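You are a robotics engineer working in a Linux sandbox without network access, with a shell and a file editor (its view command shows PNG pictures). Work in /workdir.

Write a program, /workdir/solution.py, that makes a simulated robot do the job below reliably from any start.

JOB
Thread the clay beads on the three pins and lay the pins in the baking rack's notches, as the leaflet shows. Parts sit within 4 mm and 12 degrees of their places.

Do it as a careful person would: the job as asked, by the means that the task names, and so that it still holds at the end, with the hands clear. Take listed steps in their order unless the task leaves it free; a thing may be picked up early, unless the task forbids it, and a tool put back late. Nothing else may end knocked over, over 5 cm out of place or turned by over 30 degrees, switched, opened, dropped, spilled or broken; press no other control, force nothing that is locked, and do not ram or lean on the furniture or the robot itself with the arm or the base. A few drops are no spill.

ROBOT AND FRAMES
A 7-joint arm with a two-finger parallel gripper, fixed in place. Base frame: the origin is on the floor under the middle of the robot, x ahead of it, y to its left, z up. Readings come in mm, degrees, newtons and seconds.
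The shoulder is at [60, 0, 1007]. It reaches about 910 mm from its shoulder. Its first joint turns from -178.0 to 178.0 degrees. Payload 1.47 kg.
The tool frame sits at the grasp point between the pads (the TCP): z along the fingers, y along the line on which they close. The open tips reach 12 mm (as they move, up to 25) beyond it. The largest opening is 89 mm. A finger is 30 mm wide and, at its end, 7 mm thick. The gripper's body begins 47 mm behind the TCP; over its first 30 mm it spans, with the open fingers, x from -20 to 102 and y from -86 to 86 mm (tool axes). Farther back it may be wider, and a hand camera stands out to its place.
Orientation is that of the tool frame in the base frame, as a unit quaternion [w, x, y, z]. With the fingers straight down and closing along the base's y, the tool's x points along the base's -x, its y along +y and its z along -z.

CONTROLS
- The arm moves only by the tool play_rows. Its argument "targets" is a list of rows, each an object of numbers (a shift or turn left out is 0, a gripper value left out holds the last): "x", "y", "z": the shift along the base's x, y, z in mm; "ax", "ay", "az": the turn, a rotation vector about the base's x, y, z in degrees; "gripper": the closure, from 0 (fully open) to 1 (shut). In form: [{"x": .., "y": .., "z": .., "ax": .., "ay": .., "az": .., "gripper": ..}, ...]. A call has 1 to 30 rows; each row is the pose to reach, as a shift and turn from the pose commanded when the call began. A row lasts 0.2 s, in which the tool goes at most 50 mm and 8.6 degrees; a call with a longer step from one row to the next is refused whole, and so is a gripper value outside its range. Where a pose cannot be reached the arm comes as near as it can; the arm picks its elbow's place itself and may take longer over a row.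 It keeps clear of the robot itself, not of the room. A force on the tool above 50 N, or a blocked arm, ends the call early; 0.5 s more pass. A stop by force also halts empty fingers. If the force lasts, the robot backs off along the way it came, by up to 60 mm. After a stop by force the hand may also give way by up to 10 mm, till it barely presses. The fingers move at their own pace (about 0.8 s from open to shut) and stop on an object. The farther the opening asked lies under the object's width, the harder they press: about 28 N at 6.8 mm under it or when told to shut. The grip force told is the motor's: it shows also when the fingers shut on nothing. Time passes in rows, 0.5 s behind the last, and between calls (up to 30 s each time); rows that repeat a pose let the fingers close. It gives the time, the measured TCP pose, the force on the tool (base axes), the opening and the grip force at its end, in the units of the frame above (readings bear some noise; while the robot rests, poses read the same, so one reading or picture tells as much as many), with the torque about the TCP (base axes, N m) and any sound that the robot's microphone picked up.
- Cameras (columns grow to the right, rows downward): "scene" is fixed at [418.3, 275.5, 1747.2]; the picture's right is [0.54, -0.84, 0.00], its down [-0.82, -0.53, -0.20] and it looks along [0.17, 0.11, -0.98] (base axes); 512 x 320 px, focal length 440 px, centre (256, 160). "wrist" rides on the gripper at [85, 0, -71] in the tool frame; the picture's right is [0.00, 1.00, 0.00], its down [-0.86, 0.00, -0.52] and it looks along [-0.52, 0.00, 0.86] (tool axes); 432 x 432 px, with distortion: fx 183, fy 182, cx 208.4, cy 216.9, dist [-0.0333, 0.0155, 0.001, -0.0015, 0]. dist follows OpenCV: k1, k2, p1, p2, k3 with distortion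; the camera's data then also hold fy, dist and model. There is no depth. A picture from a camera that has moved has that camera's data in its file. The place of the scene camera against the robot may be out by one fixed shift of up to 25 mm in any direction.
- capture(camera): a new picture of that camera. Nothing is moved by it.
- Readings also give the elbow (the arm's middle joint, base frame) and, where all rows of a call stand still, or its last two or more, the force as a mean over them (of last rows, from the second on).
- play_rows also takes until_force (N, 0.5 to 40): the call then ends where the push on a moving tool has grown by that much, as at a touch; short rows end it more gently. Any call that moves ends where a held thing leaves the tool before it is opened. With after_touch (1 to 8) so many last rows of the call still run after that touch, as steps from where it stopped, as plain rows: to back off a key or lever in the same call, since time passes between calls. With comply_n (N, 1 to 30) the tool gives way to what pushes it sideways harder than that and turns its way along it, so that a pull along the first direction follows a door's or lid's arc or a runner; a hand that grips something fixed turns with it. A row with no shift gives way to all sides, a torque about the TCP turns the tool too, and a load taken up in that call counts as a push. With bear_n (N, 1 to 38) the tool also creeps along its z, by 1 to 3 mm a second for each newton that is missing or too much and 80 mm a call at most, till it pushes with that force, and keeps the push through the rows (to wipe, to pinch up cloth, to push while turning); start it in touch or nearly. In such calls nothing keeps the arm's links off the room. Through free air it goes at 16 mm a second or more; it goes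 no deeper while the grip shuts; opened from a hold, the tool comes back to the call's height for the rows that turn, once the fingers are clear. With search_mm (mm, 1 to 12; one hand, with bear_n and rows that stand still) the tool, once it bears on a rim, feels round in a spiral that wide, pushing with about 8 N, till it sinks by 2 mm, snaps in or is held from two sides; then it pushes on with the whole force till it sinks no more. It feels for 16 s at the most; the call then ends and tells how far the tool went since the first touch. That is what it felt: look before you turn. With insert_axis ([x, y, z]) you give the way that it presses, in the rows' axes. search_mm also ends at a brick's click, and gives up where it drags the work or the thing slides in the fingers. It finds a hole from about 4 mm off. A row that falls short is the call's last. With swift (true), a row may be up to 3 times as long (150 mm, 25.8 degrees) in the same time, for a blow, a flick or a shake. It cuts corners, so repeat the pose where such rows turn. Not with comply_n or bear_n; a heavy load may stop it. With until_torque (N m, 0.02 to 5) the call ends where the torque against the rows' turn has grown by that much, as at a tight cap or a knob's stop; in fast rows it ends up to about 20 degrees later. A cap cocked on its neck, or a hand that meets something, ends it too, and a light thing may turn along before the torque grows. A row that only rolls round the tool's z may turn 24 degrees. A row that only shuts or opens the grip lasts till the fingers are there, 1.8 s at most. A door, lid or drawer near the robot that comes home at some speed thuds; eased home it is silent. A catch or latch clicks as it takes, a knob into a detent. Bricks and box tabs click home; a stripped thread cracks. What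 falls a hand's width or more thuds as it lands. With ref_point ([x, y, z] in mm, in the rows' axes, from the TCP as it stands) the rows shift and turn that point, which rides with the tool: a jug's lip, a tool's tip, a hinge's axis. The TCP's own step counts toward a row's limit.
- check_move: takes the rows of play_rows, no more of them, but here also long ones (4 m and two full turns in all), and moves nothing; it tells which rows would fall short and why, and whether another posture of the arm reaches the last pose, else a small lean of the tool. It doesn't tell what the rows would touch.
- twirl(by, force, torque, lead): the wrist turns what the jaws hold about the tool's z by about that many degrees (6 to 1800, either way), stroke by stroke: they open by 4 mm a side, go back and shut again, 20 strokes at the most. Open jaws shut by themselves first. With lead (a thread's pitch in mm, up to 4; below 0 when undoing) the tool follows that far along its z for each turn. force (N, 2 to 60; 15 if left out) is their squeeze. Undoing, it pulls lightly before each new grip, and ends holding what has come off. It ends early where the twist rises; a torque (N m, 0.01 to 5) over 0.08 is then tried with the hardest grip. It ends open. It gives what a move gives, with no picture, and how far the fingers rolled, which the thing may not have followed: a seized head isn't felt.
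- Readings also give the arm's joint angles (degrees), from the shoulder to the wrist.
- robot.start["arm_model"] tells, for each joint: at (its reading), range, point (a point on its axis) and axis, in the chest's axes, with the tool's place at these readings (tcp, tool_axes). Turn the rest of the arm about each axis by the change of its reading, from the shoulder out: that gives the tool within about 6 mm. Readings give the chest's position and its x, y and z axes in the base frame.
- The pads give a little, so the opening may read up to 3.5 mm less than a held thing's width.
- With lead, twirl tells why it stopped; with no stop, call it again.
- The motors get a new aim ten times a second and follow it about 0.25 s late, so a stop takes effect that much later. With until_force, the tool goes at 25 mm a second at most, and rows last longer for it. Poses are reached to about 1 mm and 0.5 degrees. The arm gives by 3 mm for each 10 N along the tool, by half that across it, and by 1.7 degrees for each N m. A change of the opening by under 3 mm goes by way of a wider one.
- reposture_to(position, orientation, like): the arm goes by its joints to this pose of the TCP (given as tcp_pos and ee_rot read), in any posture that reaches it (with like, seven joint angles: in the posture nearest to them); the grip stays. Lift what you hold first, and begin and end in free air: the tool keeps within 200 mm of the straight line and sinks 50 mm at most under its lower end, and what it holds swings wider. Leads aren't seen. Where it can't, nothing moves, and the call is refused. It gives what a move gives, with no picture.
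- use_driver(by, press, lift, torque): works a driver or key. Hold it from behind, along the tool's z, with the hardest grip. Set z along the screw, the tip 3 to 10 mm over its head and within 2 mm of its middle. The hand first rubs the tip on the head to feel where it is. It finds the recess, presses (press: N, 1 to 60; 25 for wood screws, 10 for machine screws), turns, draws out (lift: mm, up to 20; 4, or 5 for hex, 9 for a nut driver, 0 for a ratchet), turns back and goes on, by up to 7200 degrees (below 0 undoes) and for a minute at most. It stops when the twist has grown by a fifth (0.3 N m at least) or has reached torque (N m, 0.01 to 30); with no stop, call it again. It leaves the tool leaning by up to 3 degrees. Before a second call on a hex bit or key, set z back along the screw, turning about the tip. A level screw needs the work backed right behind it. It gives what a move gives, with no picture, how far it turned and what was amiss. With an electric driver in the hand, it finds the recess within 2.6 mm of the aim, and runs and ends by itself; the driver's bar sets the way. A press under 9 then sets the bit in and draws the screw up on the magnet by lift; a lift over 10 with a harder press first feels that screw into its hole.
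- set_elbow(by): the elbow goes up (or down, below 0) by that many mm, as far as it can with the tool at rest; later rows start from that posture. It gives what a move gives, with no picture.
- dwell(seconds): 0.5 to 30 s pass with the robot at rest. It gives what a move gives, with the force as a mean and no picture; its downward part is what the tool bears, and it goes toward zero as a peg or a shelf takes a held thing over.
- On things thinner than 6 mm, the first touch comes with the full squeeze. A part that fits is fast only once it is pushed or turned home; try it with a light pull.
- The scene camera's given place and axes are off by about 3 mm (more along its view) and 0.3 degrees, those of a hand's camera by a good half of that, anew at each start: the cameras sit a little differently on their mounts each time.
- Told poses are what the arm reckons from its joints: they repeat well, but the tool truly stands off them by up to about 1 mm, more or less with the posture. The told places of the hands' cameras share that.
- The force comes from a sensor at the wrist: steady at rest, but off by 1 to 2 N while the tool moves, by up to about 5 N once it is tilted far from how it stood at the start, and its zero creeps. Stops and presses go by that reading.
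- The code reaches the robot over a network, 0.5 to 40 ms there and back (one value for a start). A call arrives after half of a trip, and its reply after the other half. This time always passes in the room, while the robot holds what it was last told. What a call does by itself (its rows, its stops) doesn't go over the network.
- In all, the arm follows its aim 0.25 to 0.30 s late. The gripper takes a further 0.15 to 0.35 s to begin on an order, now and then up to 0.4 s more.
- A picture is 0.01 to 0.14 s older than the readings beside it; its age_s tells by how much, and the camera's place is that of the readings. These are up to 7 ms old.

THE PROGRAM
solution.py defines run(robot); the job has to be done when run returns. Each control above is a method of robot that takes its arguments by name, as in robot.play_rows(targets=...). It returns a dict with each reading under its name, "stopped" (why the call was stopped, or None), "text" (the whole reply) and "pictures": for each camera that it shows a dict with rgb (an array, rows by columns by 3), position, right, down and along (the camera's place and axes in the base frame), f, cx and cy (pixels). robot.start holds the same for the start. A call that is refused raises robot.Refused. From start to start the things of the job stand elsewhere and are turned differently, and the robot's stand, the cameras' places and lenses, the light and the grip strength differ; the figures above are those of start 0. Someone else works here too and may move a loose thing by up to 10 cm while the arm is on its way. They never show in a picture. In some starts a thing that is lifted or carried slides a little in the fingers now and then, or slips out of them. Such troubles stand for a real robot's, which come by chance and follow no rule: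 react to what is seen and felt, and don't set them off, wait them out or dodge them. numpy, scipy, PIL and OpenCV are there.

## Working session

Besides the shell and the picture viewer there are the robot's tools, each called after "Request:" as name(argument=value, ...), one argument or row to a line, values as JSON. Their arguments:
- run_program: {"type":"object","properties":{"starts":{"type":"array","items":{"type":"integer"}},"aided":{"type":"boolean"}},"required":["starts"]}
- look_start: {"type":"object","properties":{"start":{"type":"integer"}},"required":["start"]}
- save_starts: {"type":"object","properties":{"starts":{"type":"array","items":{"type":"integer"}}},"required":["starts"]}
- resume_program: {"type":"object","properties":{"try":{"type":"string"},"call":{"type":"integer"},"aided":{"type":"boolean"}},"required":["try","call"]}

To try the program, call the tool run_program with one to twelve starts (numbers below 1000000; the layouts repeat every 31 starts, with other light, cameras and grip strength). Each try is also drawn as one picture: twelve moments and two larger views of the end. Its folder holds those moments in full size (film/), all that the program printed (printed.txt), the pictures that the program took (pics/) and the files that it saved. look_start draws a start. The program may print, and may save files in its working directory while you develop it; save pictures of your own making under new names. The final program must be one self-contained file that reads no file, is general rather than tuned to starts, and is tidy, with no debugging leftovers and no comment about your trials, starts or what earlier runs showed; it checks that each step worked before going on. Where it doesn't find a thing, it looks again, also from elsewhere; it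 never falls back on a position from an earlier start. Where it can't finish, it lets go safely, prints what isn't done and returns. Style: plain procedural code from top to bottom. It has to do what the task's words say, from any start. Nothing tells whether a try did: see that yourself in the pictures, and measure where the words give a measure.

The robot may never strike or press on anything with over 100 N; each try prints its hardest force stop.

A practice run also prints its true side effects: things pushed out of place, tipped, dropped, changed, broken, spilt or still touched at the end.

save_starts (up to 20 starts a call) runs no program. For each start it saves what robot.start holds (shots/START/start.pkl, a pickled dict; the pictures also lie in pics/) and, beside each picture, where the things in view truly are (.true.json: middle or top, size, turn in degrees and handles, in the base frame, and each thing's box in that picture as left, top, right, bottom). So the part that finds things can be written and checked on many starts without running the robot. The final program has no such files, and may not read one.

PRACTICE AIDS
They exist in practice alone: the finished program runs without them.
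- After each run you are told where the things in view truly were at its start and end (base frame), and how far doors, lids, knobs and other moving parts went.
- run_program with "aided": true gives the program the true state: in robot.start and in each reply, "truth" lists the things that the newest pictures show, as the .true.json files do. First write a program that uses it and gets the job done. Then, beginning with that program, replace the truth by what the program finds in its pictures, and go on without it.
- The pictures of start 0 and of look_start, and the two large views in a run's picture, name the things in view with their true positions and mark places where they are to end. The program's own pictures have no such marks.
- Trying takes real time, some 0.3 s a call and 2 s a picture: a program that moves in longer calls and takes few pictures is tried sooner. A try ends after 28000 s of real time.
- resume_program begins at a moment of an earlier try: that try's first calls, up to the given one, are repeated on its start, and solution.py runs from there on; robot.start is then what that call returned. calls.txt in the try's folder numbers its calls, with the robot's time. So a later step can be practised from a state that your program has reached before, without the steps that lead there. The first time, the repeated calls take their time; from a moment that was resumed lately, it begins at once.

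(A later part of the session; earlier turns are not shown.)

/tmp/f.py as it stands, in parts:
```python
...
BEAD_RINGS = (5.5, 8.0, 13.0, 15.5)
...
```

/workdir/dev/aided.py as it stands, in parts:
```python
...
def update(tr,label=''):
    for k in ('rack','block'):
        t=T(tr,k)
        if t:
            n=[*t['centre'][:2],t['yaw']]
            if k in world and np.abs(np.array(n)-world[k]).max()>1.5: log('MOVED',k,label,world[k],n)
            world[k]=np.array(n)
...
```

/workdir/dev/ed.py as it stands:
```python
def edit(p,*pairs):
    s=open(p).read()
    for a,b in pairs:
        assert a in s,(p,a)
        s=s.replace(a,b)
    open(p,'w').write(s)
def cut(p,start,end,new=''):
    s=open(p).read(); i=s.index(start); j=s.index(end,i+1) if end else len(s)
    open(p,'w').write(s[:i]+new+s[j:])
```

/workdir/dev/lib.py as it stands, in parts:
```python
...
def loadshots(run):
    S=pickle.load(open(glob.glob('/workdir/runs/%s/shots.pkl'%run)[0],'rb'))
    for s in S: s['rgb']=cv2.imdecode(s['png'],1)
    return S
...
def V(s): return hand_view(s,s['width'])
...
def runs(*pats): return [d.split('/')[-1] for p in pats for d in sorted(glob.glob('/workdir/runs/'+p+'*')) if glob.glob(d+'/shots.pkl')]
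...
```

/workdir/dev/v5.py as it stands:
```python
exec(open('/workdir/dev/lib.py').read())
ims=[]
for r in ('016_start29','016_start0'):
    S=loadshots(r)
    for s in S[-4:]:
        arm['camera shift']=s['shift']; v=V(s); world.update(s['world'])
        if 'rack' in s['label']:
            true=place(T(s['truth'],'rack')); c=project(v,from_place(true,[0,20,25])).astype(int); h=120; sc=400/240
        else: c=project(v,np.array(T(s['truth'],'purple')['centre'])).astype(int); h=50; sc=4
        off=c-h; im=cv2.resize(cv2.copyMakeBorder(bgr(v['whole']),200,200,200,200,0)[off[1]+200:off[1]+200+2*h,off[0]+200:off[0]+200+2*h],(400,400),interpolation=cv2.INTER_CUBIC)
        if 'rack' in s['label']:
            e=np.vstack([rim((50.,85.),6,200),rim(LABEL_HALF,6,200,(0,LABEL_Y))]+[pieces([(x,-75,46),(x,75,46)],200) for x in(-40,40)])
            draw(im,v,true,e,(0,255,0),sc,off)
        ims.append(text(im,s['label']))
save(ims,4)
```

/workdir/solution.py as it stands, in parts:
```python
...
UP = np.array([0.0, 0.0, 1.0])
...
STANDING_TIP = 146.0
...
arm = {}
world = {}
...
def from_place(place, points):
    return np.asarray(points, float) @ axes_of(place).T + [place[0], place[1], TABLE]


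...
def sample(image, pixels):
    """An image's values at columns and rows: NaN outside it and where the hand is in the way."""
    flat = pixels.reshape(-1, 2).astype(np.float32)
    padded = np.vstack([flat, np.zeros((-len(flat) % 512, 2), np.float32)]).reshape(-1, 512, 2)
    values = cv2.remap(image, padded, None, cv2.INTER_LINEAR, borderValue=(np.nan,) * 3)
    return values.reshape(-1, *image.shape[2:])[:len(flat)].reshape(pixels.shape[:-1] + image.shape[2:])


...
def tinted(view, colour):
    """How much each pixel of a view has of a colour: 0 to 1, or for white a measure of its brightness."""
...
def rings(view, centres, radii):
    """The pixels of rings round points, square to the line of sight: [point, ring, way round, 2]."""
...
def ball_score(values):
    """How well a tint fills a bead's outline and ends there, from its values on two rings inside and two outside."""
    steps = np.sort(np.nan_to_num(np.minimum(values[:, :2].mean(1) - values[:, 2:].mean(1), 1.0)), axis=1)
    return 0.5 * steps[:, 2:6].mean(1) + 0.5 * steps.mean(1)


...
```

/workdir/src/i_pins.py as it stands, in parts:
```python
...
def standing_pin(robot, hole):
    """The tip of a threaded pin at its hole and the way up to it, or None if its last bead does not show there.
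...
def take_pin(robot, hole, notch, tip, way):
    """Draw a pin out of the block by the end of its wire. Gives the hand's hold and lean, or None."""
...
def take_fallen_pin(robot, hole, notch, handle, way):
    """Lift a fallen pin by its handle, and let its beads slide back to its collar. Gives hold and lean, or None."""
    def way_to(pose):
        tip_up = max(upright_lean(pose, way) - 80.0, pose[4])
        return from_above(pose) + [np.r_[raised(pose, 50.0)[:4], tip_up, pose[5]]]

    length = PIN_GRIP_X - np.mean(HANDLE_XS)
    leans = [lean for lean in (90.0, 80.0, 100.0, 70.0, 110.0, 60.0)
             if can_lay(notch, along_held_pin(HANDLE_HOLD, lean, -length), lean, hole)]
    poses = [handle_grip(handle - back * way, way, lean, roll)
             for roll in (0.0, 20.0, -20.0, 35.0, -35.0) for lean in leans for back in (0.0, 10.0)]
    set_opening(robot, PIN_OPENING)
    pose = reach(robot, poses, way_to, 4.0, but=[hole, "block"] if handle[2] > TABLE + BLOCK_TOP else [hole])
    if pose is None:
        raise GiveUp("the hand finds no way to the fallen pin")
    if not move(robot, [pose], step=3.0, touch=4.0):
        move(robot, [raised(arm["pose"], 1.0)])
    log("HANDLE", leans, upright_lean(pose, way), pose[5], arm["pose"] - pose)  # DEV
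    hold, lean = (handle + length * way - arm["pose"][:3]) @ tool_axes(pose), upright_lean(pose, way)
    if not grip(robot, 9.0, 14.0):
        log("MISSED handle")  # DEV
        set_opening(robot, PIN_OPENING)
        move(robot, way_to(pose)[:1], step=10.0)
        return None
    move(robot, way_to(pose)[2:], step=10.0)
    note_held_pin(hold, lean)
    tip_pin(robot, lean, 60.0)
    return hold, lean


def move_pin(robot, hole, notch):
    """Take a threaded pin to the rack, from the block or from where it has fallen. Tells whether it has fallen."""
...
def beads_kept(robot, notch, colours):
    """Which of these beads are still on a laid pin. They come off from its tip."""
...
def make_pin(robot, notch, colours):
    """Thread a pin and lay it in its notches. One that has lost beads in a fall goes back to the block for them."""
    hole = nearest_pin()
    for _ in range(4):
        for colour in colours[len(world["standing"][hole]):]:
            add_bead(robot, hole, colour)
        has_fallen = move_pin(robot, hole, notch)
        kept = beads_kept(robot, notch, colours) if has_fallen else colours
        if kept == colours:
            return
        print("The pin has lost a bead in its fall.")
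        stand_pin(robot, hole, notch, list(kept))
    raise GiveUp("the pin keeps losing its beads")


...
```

View /workdir/view/a.png

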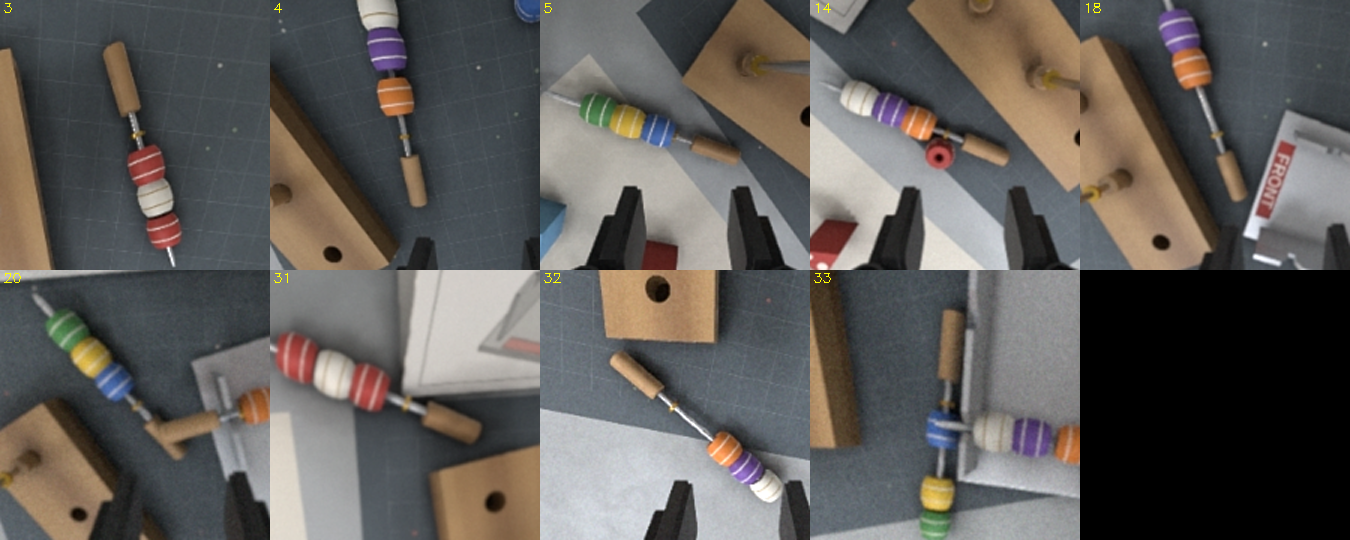

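```bash
cd /workdir && python3 - <<'E'
import sys; sys.path.insert(0,'dev')
from ed import *
edit('src/i_pins.py',('for roll in (0.0, 20.0, -20.0, 35.0, -35.0) for lean in leans','for roll in (0.0, 10.0, -10.0, 20.0, -20.0) for lean in leans'))
E
python3 dev/final.py; cp solution.py keep/v5.py; cp -r src keep/src_v5c; grep -n "DEV\|log(\|truth\|true_" solution.py; sed -n '/^# -* handling pins/,/^def measure_pin/p' solution.py
```

```text
unused top: []
UNDEFINED in laid_beads {'offsets'}
lines 1804 long: []
627:        return np.log(view["rgb"].min(-1)) / 0.35
778:        colours = np.log(sample(cv2.blur(view["rgb"], (3, 3)), project(view, points)))
789:    images = [np.log(view["rgb"][..., 0]) for view in views]
905:    light = np.log(view["rgb"].max(-1))
987:    light = np.nan_to_num(sample(np.log(view["rgb"].min(-1)), project(view, skin)))
1082:    light = sample(np.log(view["rgb"].min(-1)), skin).mean(1)
# ---------------------------------------------------------------- handling pins

def sight_rack(robot, notch):
    """Look at a pair of notches from the side of the handles and that of the tips, and note the rack's place."""
    for _ in range(5):
        rack, views = world["rack"], []
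        across = wrap(2.0 * (rack[2] + 90.0 - outward(rack))) / 2.0
        for view in views_from(robot, from_place(rack, [(-65.0, notch, 0.0), (55.0, notch, 0.0)]), 185.0, across):
            if has_moved(view, "rack"):
                break
            views.append(view)
        if len(views) == 2:
            world["rack"] = fit_rack(views, rack)[0]
            return views
        find(robot, "rack")
    raise GiveUp("the rack cannot be made out")


def along_held_pin(hold, lean, distance):
    """The point in the tool frame that far from hold toward the handle, on a pin that is upright at this lean."""
    return hold + distance * np.array([-np.sin(np.radians(lean)), 0.0, np.cos(np.radians(lean))])


def upright_lean(pose, way):
    """The lean at which a pin is upright that points this way when the hand takes it in a pose."""
    on_tool = way @ tool_axes(pose)
    return np.degrees(np.arctan2(on_tool[0], -on_tool[2]))


def note_held_pin(hold, lean):
    arm["load"] = balls(along_held_pin(hold, lean, 20.0), along_held_pin(hold, lean, 116.0), 9.0, 10)


def wall_shift(last_lean):
    """How much farther out fingers have to stay that lean over the rack's wall."""
    return 0.15 * max(last_lean, 0.0)


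def lay_poses(notch, hold, lean):
    """Poses in which to let go of a held pin. Some need it to pivot, as it can where it is held by its wire."""
    poses, rolls, pivots = [], (0, 15, -15, 30, -30), (10, 20, 30) if hold is PIN_HOLD else ()
    for pivot, roll in [*itertools.product((0,), rolls), *itertools.product(pivots, rolls[:3])]:
        last_lean = lean - 90.0 + pivot
        seat = from_place(world["rack"], [PIN_GRIP_X + wall_shift(last_lean), notch, LYING_AXIS])
        azimuth = outward(seat) + wrap(world["rack"][2] - outward(seat))
        poses.append(tool_pose(seat, hold, azimuth, last_lean, roll))
    return poses


def lay_way(notch, hold, lean, pose, spare=LAY_SPARES[0]):
    """The way down to such a pose: the wire first meets the handle's notch, and the fingers go round the other wall.

    The fingers keep that much spare room from the wall, and close in only at the end.
    """
    far_notch = from_place(world["rack"], [-RACK_WALL_X - 1.5, notch, LYING_AXIS])
    meeting = tool_pose(far_notch, along_held_pin(hold, lean, PIN_GRIP_X + RACK_WALL_X + 1.5), *pose[3:])
    down = [raised(meeting, 45.0), meeting, raised(pose, min(14.0, meeting[2] - pose[2])), pose]
    out = (spare - wall_shift(pose[4])) * heading(world["rack"][2])
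    return [shifted(stop, out) for stop in down] + [pose]


def can_lay(notch, hold, lean, hole):
    shape, boxes = hand_balls(PIN_OPENING), obstacles([hole, "rack"])
    return any(room_on(lay_way(notch, hold, lean, pose), shape, boxes) > 2.0
               and posture_for(pose, joint_angles()) is not None for pose in lay_poses(notch, hold, lean))


def wire_grips(tip, way, leans):
    """Poses in which to take the end of a pin's wire so that it is upright at one of these leans, handiest first."""
    poses = []
    for lean, aside in sorted(itertools.product(leans, range(-90, 91, 15)), key=lambda o: abs(o[1]) - 4.0 * o[0]):
        azimuth = outward(tip) + aside
        ahead, left, up = way @ axes_of([0.0, 0.0, azimuth])
        slant, roll = np.degrees([np.arcsin(ahead), np.arctan2(-left, up)])
        poses.append(tool_pose(tip - PIN_COVER * way, PIN_HOLD, azimuth, lean - slant, roll))
    return [pose for pose in poses if pose[4] <= max(PIN_LEANS)]


def wire_way(pose, way=UP):
    """The way to such a pose from the side, and on up along the pin."""
    return [shifted(pose, 25.0 * way - 50.0 * heading(pose[3])), pose, shifted(pose, 75.0 * way)]


def standing_pin(robot, hole):
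    """The tip of a threaded pin at its hole and the way up to it, or None if its last bead does not show there.

    After a slip the pin may stand on top of the block, or lean in the mouth of its hole.
    """
    sighted = sight_pin(robot, hole, 45.0)
    if sighted is None:
        raise GiveUp("the hand finds no way to the threaded pin")
    tip, _, views = sighted
    colours = world["standing"][hole]
    seat = from_place(world["block"], [0.0, hole, STANDING_COLLAR + BEAD_LENGTH * (len(colours) - 0.5)])
    mouth = from_place(world["block"], [0.0, hole, BLOCK_TOP - 7.0])
    ways = grid((-0.6, -0.6, 1.0), (0.6, 0.6, 1.0), 0.015).reshape(-1, 3)
    leaning = mouth + (seat[2] - TABLE - BLOCK_TOP + HOLE_DEPTH) * ways / np.linalg.norm(ways, axis=1, keepdims=True)
    upright = seat + grid((-15, -15, -6), (15, 15, 24), 1.5).reshape(-1, 3)
    for bead in beads_among(views, colours[-1], np.vstack([upright, leaning]), 0.58):
        if bead[2] > seat[2] + 14.0:
            return np.r_[bead[:2], tip[2] + HOLE_DEPTH], UP
        if np.linalg.norm((bead - seat)[:2]) < 12.0:
            return tip, UP
        way = (bead - mouth) / np.linalg.norm(bead - mouth)
        return bead + (tip[2] - seat[2]) * way, way
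    return None


def take_pin(robot, hole, notch, tip, way):
    """Draw a pin out of the block by the end of its wire. Gives the hand's hold and lean, or None."""
    leans = [lean for lean in PIN_LEANS if can_lay(notch, PIN_HOLD, lean, hole)]
    set_opening(robot, PIN_OPENING)
    pose = reach(robot, wire_grips(tip, way, leans), lambda pose: wire_way(pose, way), 6.0, but=[hole])
    if pose is None:
        raise GiveUp("the hand finds no way to take the pin to its notches")
    before, _, lifted = wire_way(pose, way)
    if not (move(robot, [pose], step=5.0, touch=4.0) and grip(robot, 2.0, 6.0)):
        set_opening(robot, PIN_OPENING)
        move(robot, [before], step=10.0)
        return None
    move(robot, [lifted], step=12.0)
    lean = upright_lean(pose, way)
    note_held_pin(PIN_HOLD, lean)
    return PIN_HOLD, lean


def tip_pin(robot, lean, slope):
    """In free air, turn the held pin till it rises so steeply toward its tip."""
    azimuth = outward(arm["pose"])
    poses = [np.r_[SHOULDER[:2] + distance * heading(azimuth)[:2], TABLE + height, azimuth, lean - 90.0 + slope, 0.0]
             for height in (245.0, 290.0) for distance in (520.0, 460.0, 580.0)]
    if reach(robot, poses, lambda pose: [pose], WIDE_BERTH) is None:
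        raise GiveUp("there is no room to turn the pin")


def lay_pin(robot, notch, hold, lean):
    """Lay the held pin in its notches and let go of it."""
    for spare in LAY_SPARES:
        pose = reach(robot, lay_poses(notch, hold, lean), lambda pose: lay_way(notch, hold, lean, pose, spare), 5.0,
                     but=["rack"], opening=PIN_OPENING)
        if pose is None:
            raise GiveUp("the hand finds no way to the rack's notches")
        if not has_moved(look(robot), "rack"):
            above, *down, seat = [raised(stop, 1.0) for stop in lay_way(notch, hold, lean, pose, spare)]
            move(robot, [raised(above, -20.0)], step=12.0)
            if not move(robot, down, step=3.0, touch=4.0):
                move(robot, down[-1:], step=2.0, touch=5.0)
            leeway = 5.0 if hold is PIN_HOLD else 9.0
            seated = arm["pose"][2] < seat[2] + leeway and not has_moved(look(robot), "rack")
            if seated:
                move(robot, [seat], step=1.0, touch=4.0)
                set_opening(robot, PIN_OPENING)
                world["laid"].append(notch)
            move(robot, [raised(down[-1], 20.0), above], step=12.0)
            if seated:
                return
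        sight_rack(robot, notch)
    raise GiveUp("the pin does not go down into its notches")


def sight_fallen_pin(robot, spot, colour):
    """Look for a fallen pin round a spot, then at it from both its sides. Gives its handle and its way, or None."""
    sides, views = outward(spot) + np.array([180.0, 90.0, -90.0]), []
    for distance, least in ((280.0, 1.5), (185.0, 2.5)):
        views += views_from(robot, [spot + 55.0 * heading(side) for side in sides], distance)
        found = fallen_pin(views, colour, spot, least) if len(views) > 1 else None
        if found is None:
            return None
        handle, way = found
        spot, sides = handle + 40.0 * way, azimuth_of(way) + np.array([90.0, -90.0])
    note_beads(views[-1])
    return handle, way


def handle_grip(handle, way, lean, roll):
    """The pose in which to take a pin by its handle so that it is upright at this lean."""
    slope = np.arcsin(way[2] / np.cos(np.radians(roll)))
    azimuth = azimuth_of(way) + azimuth_of([np.cos(slope), np.sin(slope) * np.sin(np.radians(roll))])
    return unwound(tool_pose(handle, HANDLE_HOLD, azimuth, lean - 90.0 + np.degrees(slope), roll))


def take_fallen_pin(robot, hole, notch, handle, way):
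    """Lift a fallen pin by its handle, and let its beads slide back to its collar. Gives hold and lean, or None."""
    def way_to(pose):
        tip_up = max(upright_lean(pose, way) - 80.0, pose[4])
        return from_above(pose) + [np.r_[raised(pose, 50.0)[:4], tip_up, pose[5]]]

    length = PIN_GRIP_X - np.mean(HANDLE_XS)
    leans = [lean for lean in (90.0, 80.0, 100.0, 70.0, 110.0, 60.0)
             if can_lay(notch, along_held_pin(HANDLE_HOLD, lean, -length), lean, hole)]
    poses = [handle_grip(handle - back * way, way, lean, roll)
             for roll in (0.0, 10.0, -10.0, 20.0, -20.0) for lean in leans for back in (0.0, 10.0)]
    set_opening(robot, PIN_OPENING)
    pose = reach(robot, poses, way_to, 4.0, but=[hole, "block"] if handle[2] > TABLE + BLOCK_TOP else [hole])
    if pose is None:
        raise GiveUp("the hand finds no way to the fallen pin")
    if not move(robot, [pose], step=3.0, touch=4.0):
        move(robot, [raised(arm["pose"], 1.0)])
    hold, lean = (handle + length * way - arm["pose"][:3]) @ tool_axes(pose), upright_lean(pose, way)
    if not grip(robot, 9.0, 14.0):
        set_opening(robot, PIN_OPENING)
        move(robot, way_to(pose)[:1], step=10.0)
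        return None
    move(robot, way_to(pose)[2:], step=10.0)
    note_held_pin(hold, lean)
    tip_pin(robot, lean, 60.0)
    return hold, lean


def move_pin(robot, hole, notch):
    """Take a threaded pin to the rack, from the block or from where it has fallen. Tells whether it has fallen."""
    colours, spot = world["standing"][hole], from_place(world["block"], [0.0, hole, 0.0])
    for _ in range(6):
        sight_rack(robot, notch)
        standing = standing_pin(robot, hole)
        fallen = None if standing else sight_fallen_pin(robot, spot, colours[0])
        try:
            held = None
            if standing:
                held = take_pin(robot, hole, notch, *standing)
            elif fallen:
                held = take_fallen_pin(robot, hole, notch, *fallen)
            if held:
                del world["standing"][hole]
                tip_pin(robot, held[1], 15.0)
                lay_pin(robot, notch, *held)
                return not standing
        except Slipped:
            print("The pin slipped out of the fingers.")
            world["standing"][hole], spot = colours, np.r_[arm["pose"][:2], TABLE]
        set_opening(robot, BEAD_OPENING)
    raise GiveUp("the pin is not to be seen, or the fingers get no hold of it")


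def unlay_pin(robot, notch):
    """Lift a laid pin out of its notches by the end of its wire. Gives the lean at which it is upright."""
    set_opening(robot, PIN_OPENING)
    for lean in PIN_LEANS:
        poses = [pose for pose in lay_poses(notch, PIN_HOLD, lean) if pose[4] == lean - 90.0]
        pose = reach(robot, poses, lambda pose: lay_way(notch, PIN_HOLD, lean, pose), 3.0, but=["rack"])
        if pose is not None:
            above, *down = lay_way(notch, PIN_HOLD, lean, pose)[:-1]
            taken = move(robot, down, step=5.0, touch=4.0) and grip(robot, 2.0, 6.0)
            if not taken:
                set_opening(robot, PIN_OPENING)
            move(robot, [above], step=12.0)
            if taken:
                world["laid"].remove(notch)
                note_held_pin(PIN_HOLD, lean)
                return lean
    raise GiveUp("the fingers get no hold of the laid pin")


def stand_pin(robot, hole, notch, colours):
    """Bring a laid pin with these beads back to the block, feel for its hole, and let go of it there."""
    world["standing"][hole] = colours
    sight_pin(robot, hole, 45.0)
    sight_rack(robot, notch)
    lean = unlay_pin(robot, notch)
    tip_pin(robot, lean, 15.0)
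    tip_pin(robot, lean, 90.0)
    poses = wire_grips(from_place(world["block"], [0.0, hole, STANDING_TIP]), UP, [lean])
    pose = reach(robot, poses, lambda pose: wire_way(pose)[::-1], 6.0, but=[hole], opening=PIN_OPENING)
    if pose is None:
        raise GiveUp("the hand finds no way to bring the pin back to the block")
    for ahead, aside in sorted(grid((-10, -3), (8, 3), 1.5).reshape(-1, 2), key=lambda o: np.hypot(o[0], 1.6 * o[1])):
        spot = shifted(pose, ahead * heading(pose[3]) + aside * heading(pose[3] + 90.0))
        move(robot, [raised(spot, HOLE_DEPTH + 8.0)], step=10.0)
        if move(robot, [raised(spot, 9.0)], step=0.6, touch=2.5):
            set_opening(robot, PIN_OPENING)
            move(robot, [raised(wire_way(spot)[0], 9.0)], step=10.0)
            set_opening(robot, BEAD_OPENING)
            if not standing_pin(robot, hole):
                break
            return
        move(robot, [raised(arm["pose"], 4.0)])
    raise GiveUp("the pin does not go back into the block")


def measure_pin(robot, notch, colours):
```

```bash
cd /workdir && python3 - <<'E'
import sys; sys.path.insert(0,'dev')
from ed import *
edit('src/i_pins.py',
('''    """Take a threaded pin to the rack, from the block or from where it has fallen. Tells whether it has fallen."""
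''','''    """Take a threaded pin to the rack, from the block or from where it has fallen. Tells if it may lack a bead."""
'''),
('''            held = None
            if standing:
                held = take_pin(robot, hole, notch, *standing)
            elif fallen:
                held = take_fallen_pin(robot, hole, notch, *fallen)
''','''            if fallen:
                held = take_fallen_pin(robot, hole, notch, *fallen)
            else:
                tip, way = standing or (from_place(world["block"], [0.0, hole, STANDING_TIP]), UP)
                held = take_pin(robot, hole, notch, tip, way)
'''),
('''        has_fallen = move_pin(robot, hole, notch)
        kept = beads_kept(robot, notch, colours) if has_fallen else colours
''','''        in_doubt = move_pin(robot, hole, notch)
        kept = beads_kept(robot, notch, colours) if in_doubt else colours
'''),
('print("The pin has lost a bead in its fall.")','print("The pin has lost a bead.")'),
('''Thread a pin and lay it in its notches. One that has lost beads in a fall goes''','''Thread a pin and lay it in its notches. One that has lost beads goes'''))
E
python3 dev/final.py; cp solution.py keep/v5.py; rm -r keep/src_v5c; cp -r src keep/src_v5c
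cat > dev/f14.py <<'E'
from lib import *
import lib,collections
best={}
def spy(views,colour,points,least):
    sc=np.mean([ball_score(sample(tinted(view, colour), rings(view, points, BEAD_RINGS))) for view in views], 0)
    best['s']=sc.max(); return real(views,colour,points,least)
real=lib.beads_among; lib.beads_among=spy
R=collections.defaultdict(list); odd=[]
for r in runs('036_','041_','045_','052_','053_','019_','020_'):
    try: S=loadshots(r)
    except Exception: continue
    for k in range(len(S)-1):
        if all(s['label'].startswith('sight_pin<') and 'thread' not in s['label'] and 'stand_pin' not in s['label'] for s in S[k:k+2]):
            world.clear(); world.update(S[k+1]['world']); arm['camera shift']=S[k].get('shift',np.zeros(3))
            hs=[y for y,c in world['standing'].items() if isinstance(c,list) and c]
            if not hs: continue
            hole=hs[0]; views=[V(s) for s in S[k:k+2]]
            tip=from_place(world['block'],[0,hole,STANDING_TIP]); lib.sight_pin=lambda *a:(tip,0,views)
            f=standing_pin(None,hole)
            P=[u for s in S[k:k+2] for u in s['truth'] if 'baking pin' in u['name'] and np.linalg.norm(np.array(u['centre'])-tip+68*UP)<35 and u['tilt']<35]
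            col=world['standing'][hole][-1]
            R[(col,bool(P))].append(best['s'])
            if bool(P)!=bool(f) or (f and np.linalg.norm(f[0]-68*f[1]-P[0]['centre'])>4): odd.append((r,k,col,best['s'],f,P[:1]))
for k,v in sorted(R.items()): print(k,len(v),'%.2f %.2f %.2f'%(min(v),np.median(v),max(v)))
for o in odd: print(o)
E
cd dev; python3 f14.py
```

```text
unused top: []
UNDEFINED in laid_beads {'offsets'}
lines 1804 long: []
('green', False) 10 0.00 0.00 0.01
('green', True) 64 0.82 0.90 0.94
('purple', True) 2 0.85 0.86 0.88
('red', False) 14 0.10 0.32 0.38
('red', True) 51 0.90 0.92 0.95
('white', False) 14 0.17 0.32 0.38
('white', True) 73 0.74 1.00 1.00
('yellow', True) 2 0.83 0.83 0.83
```

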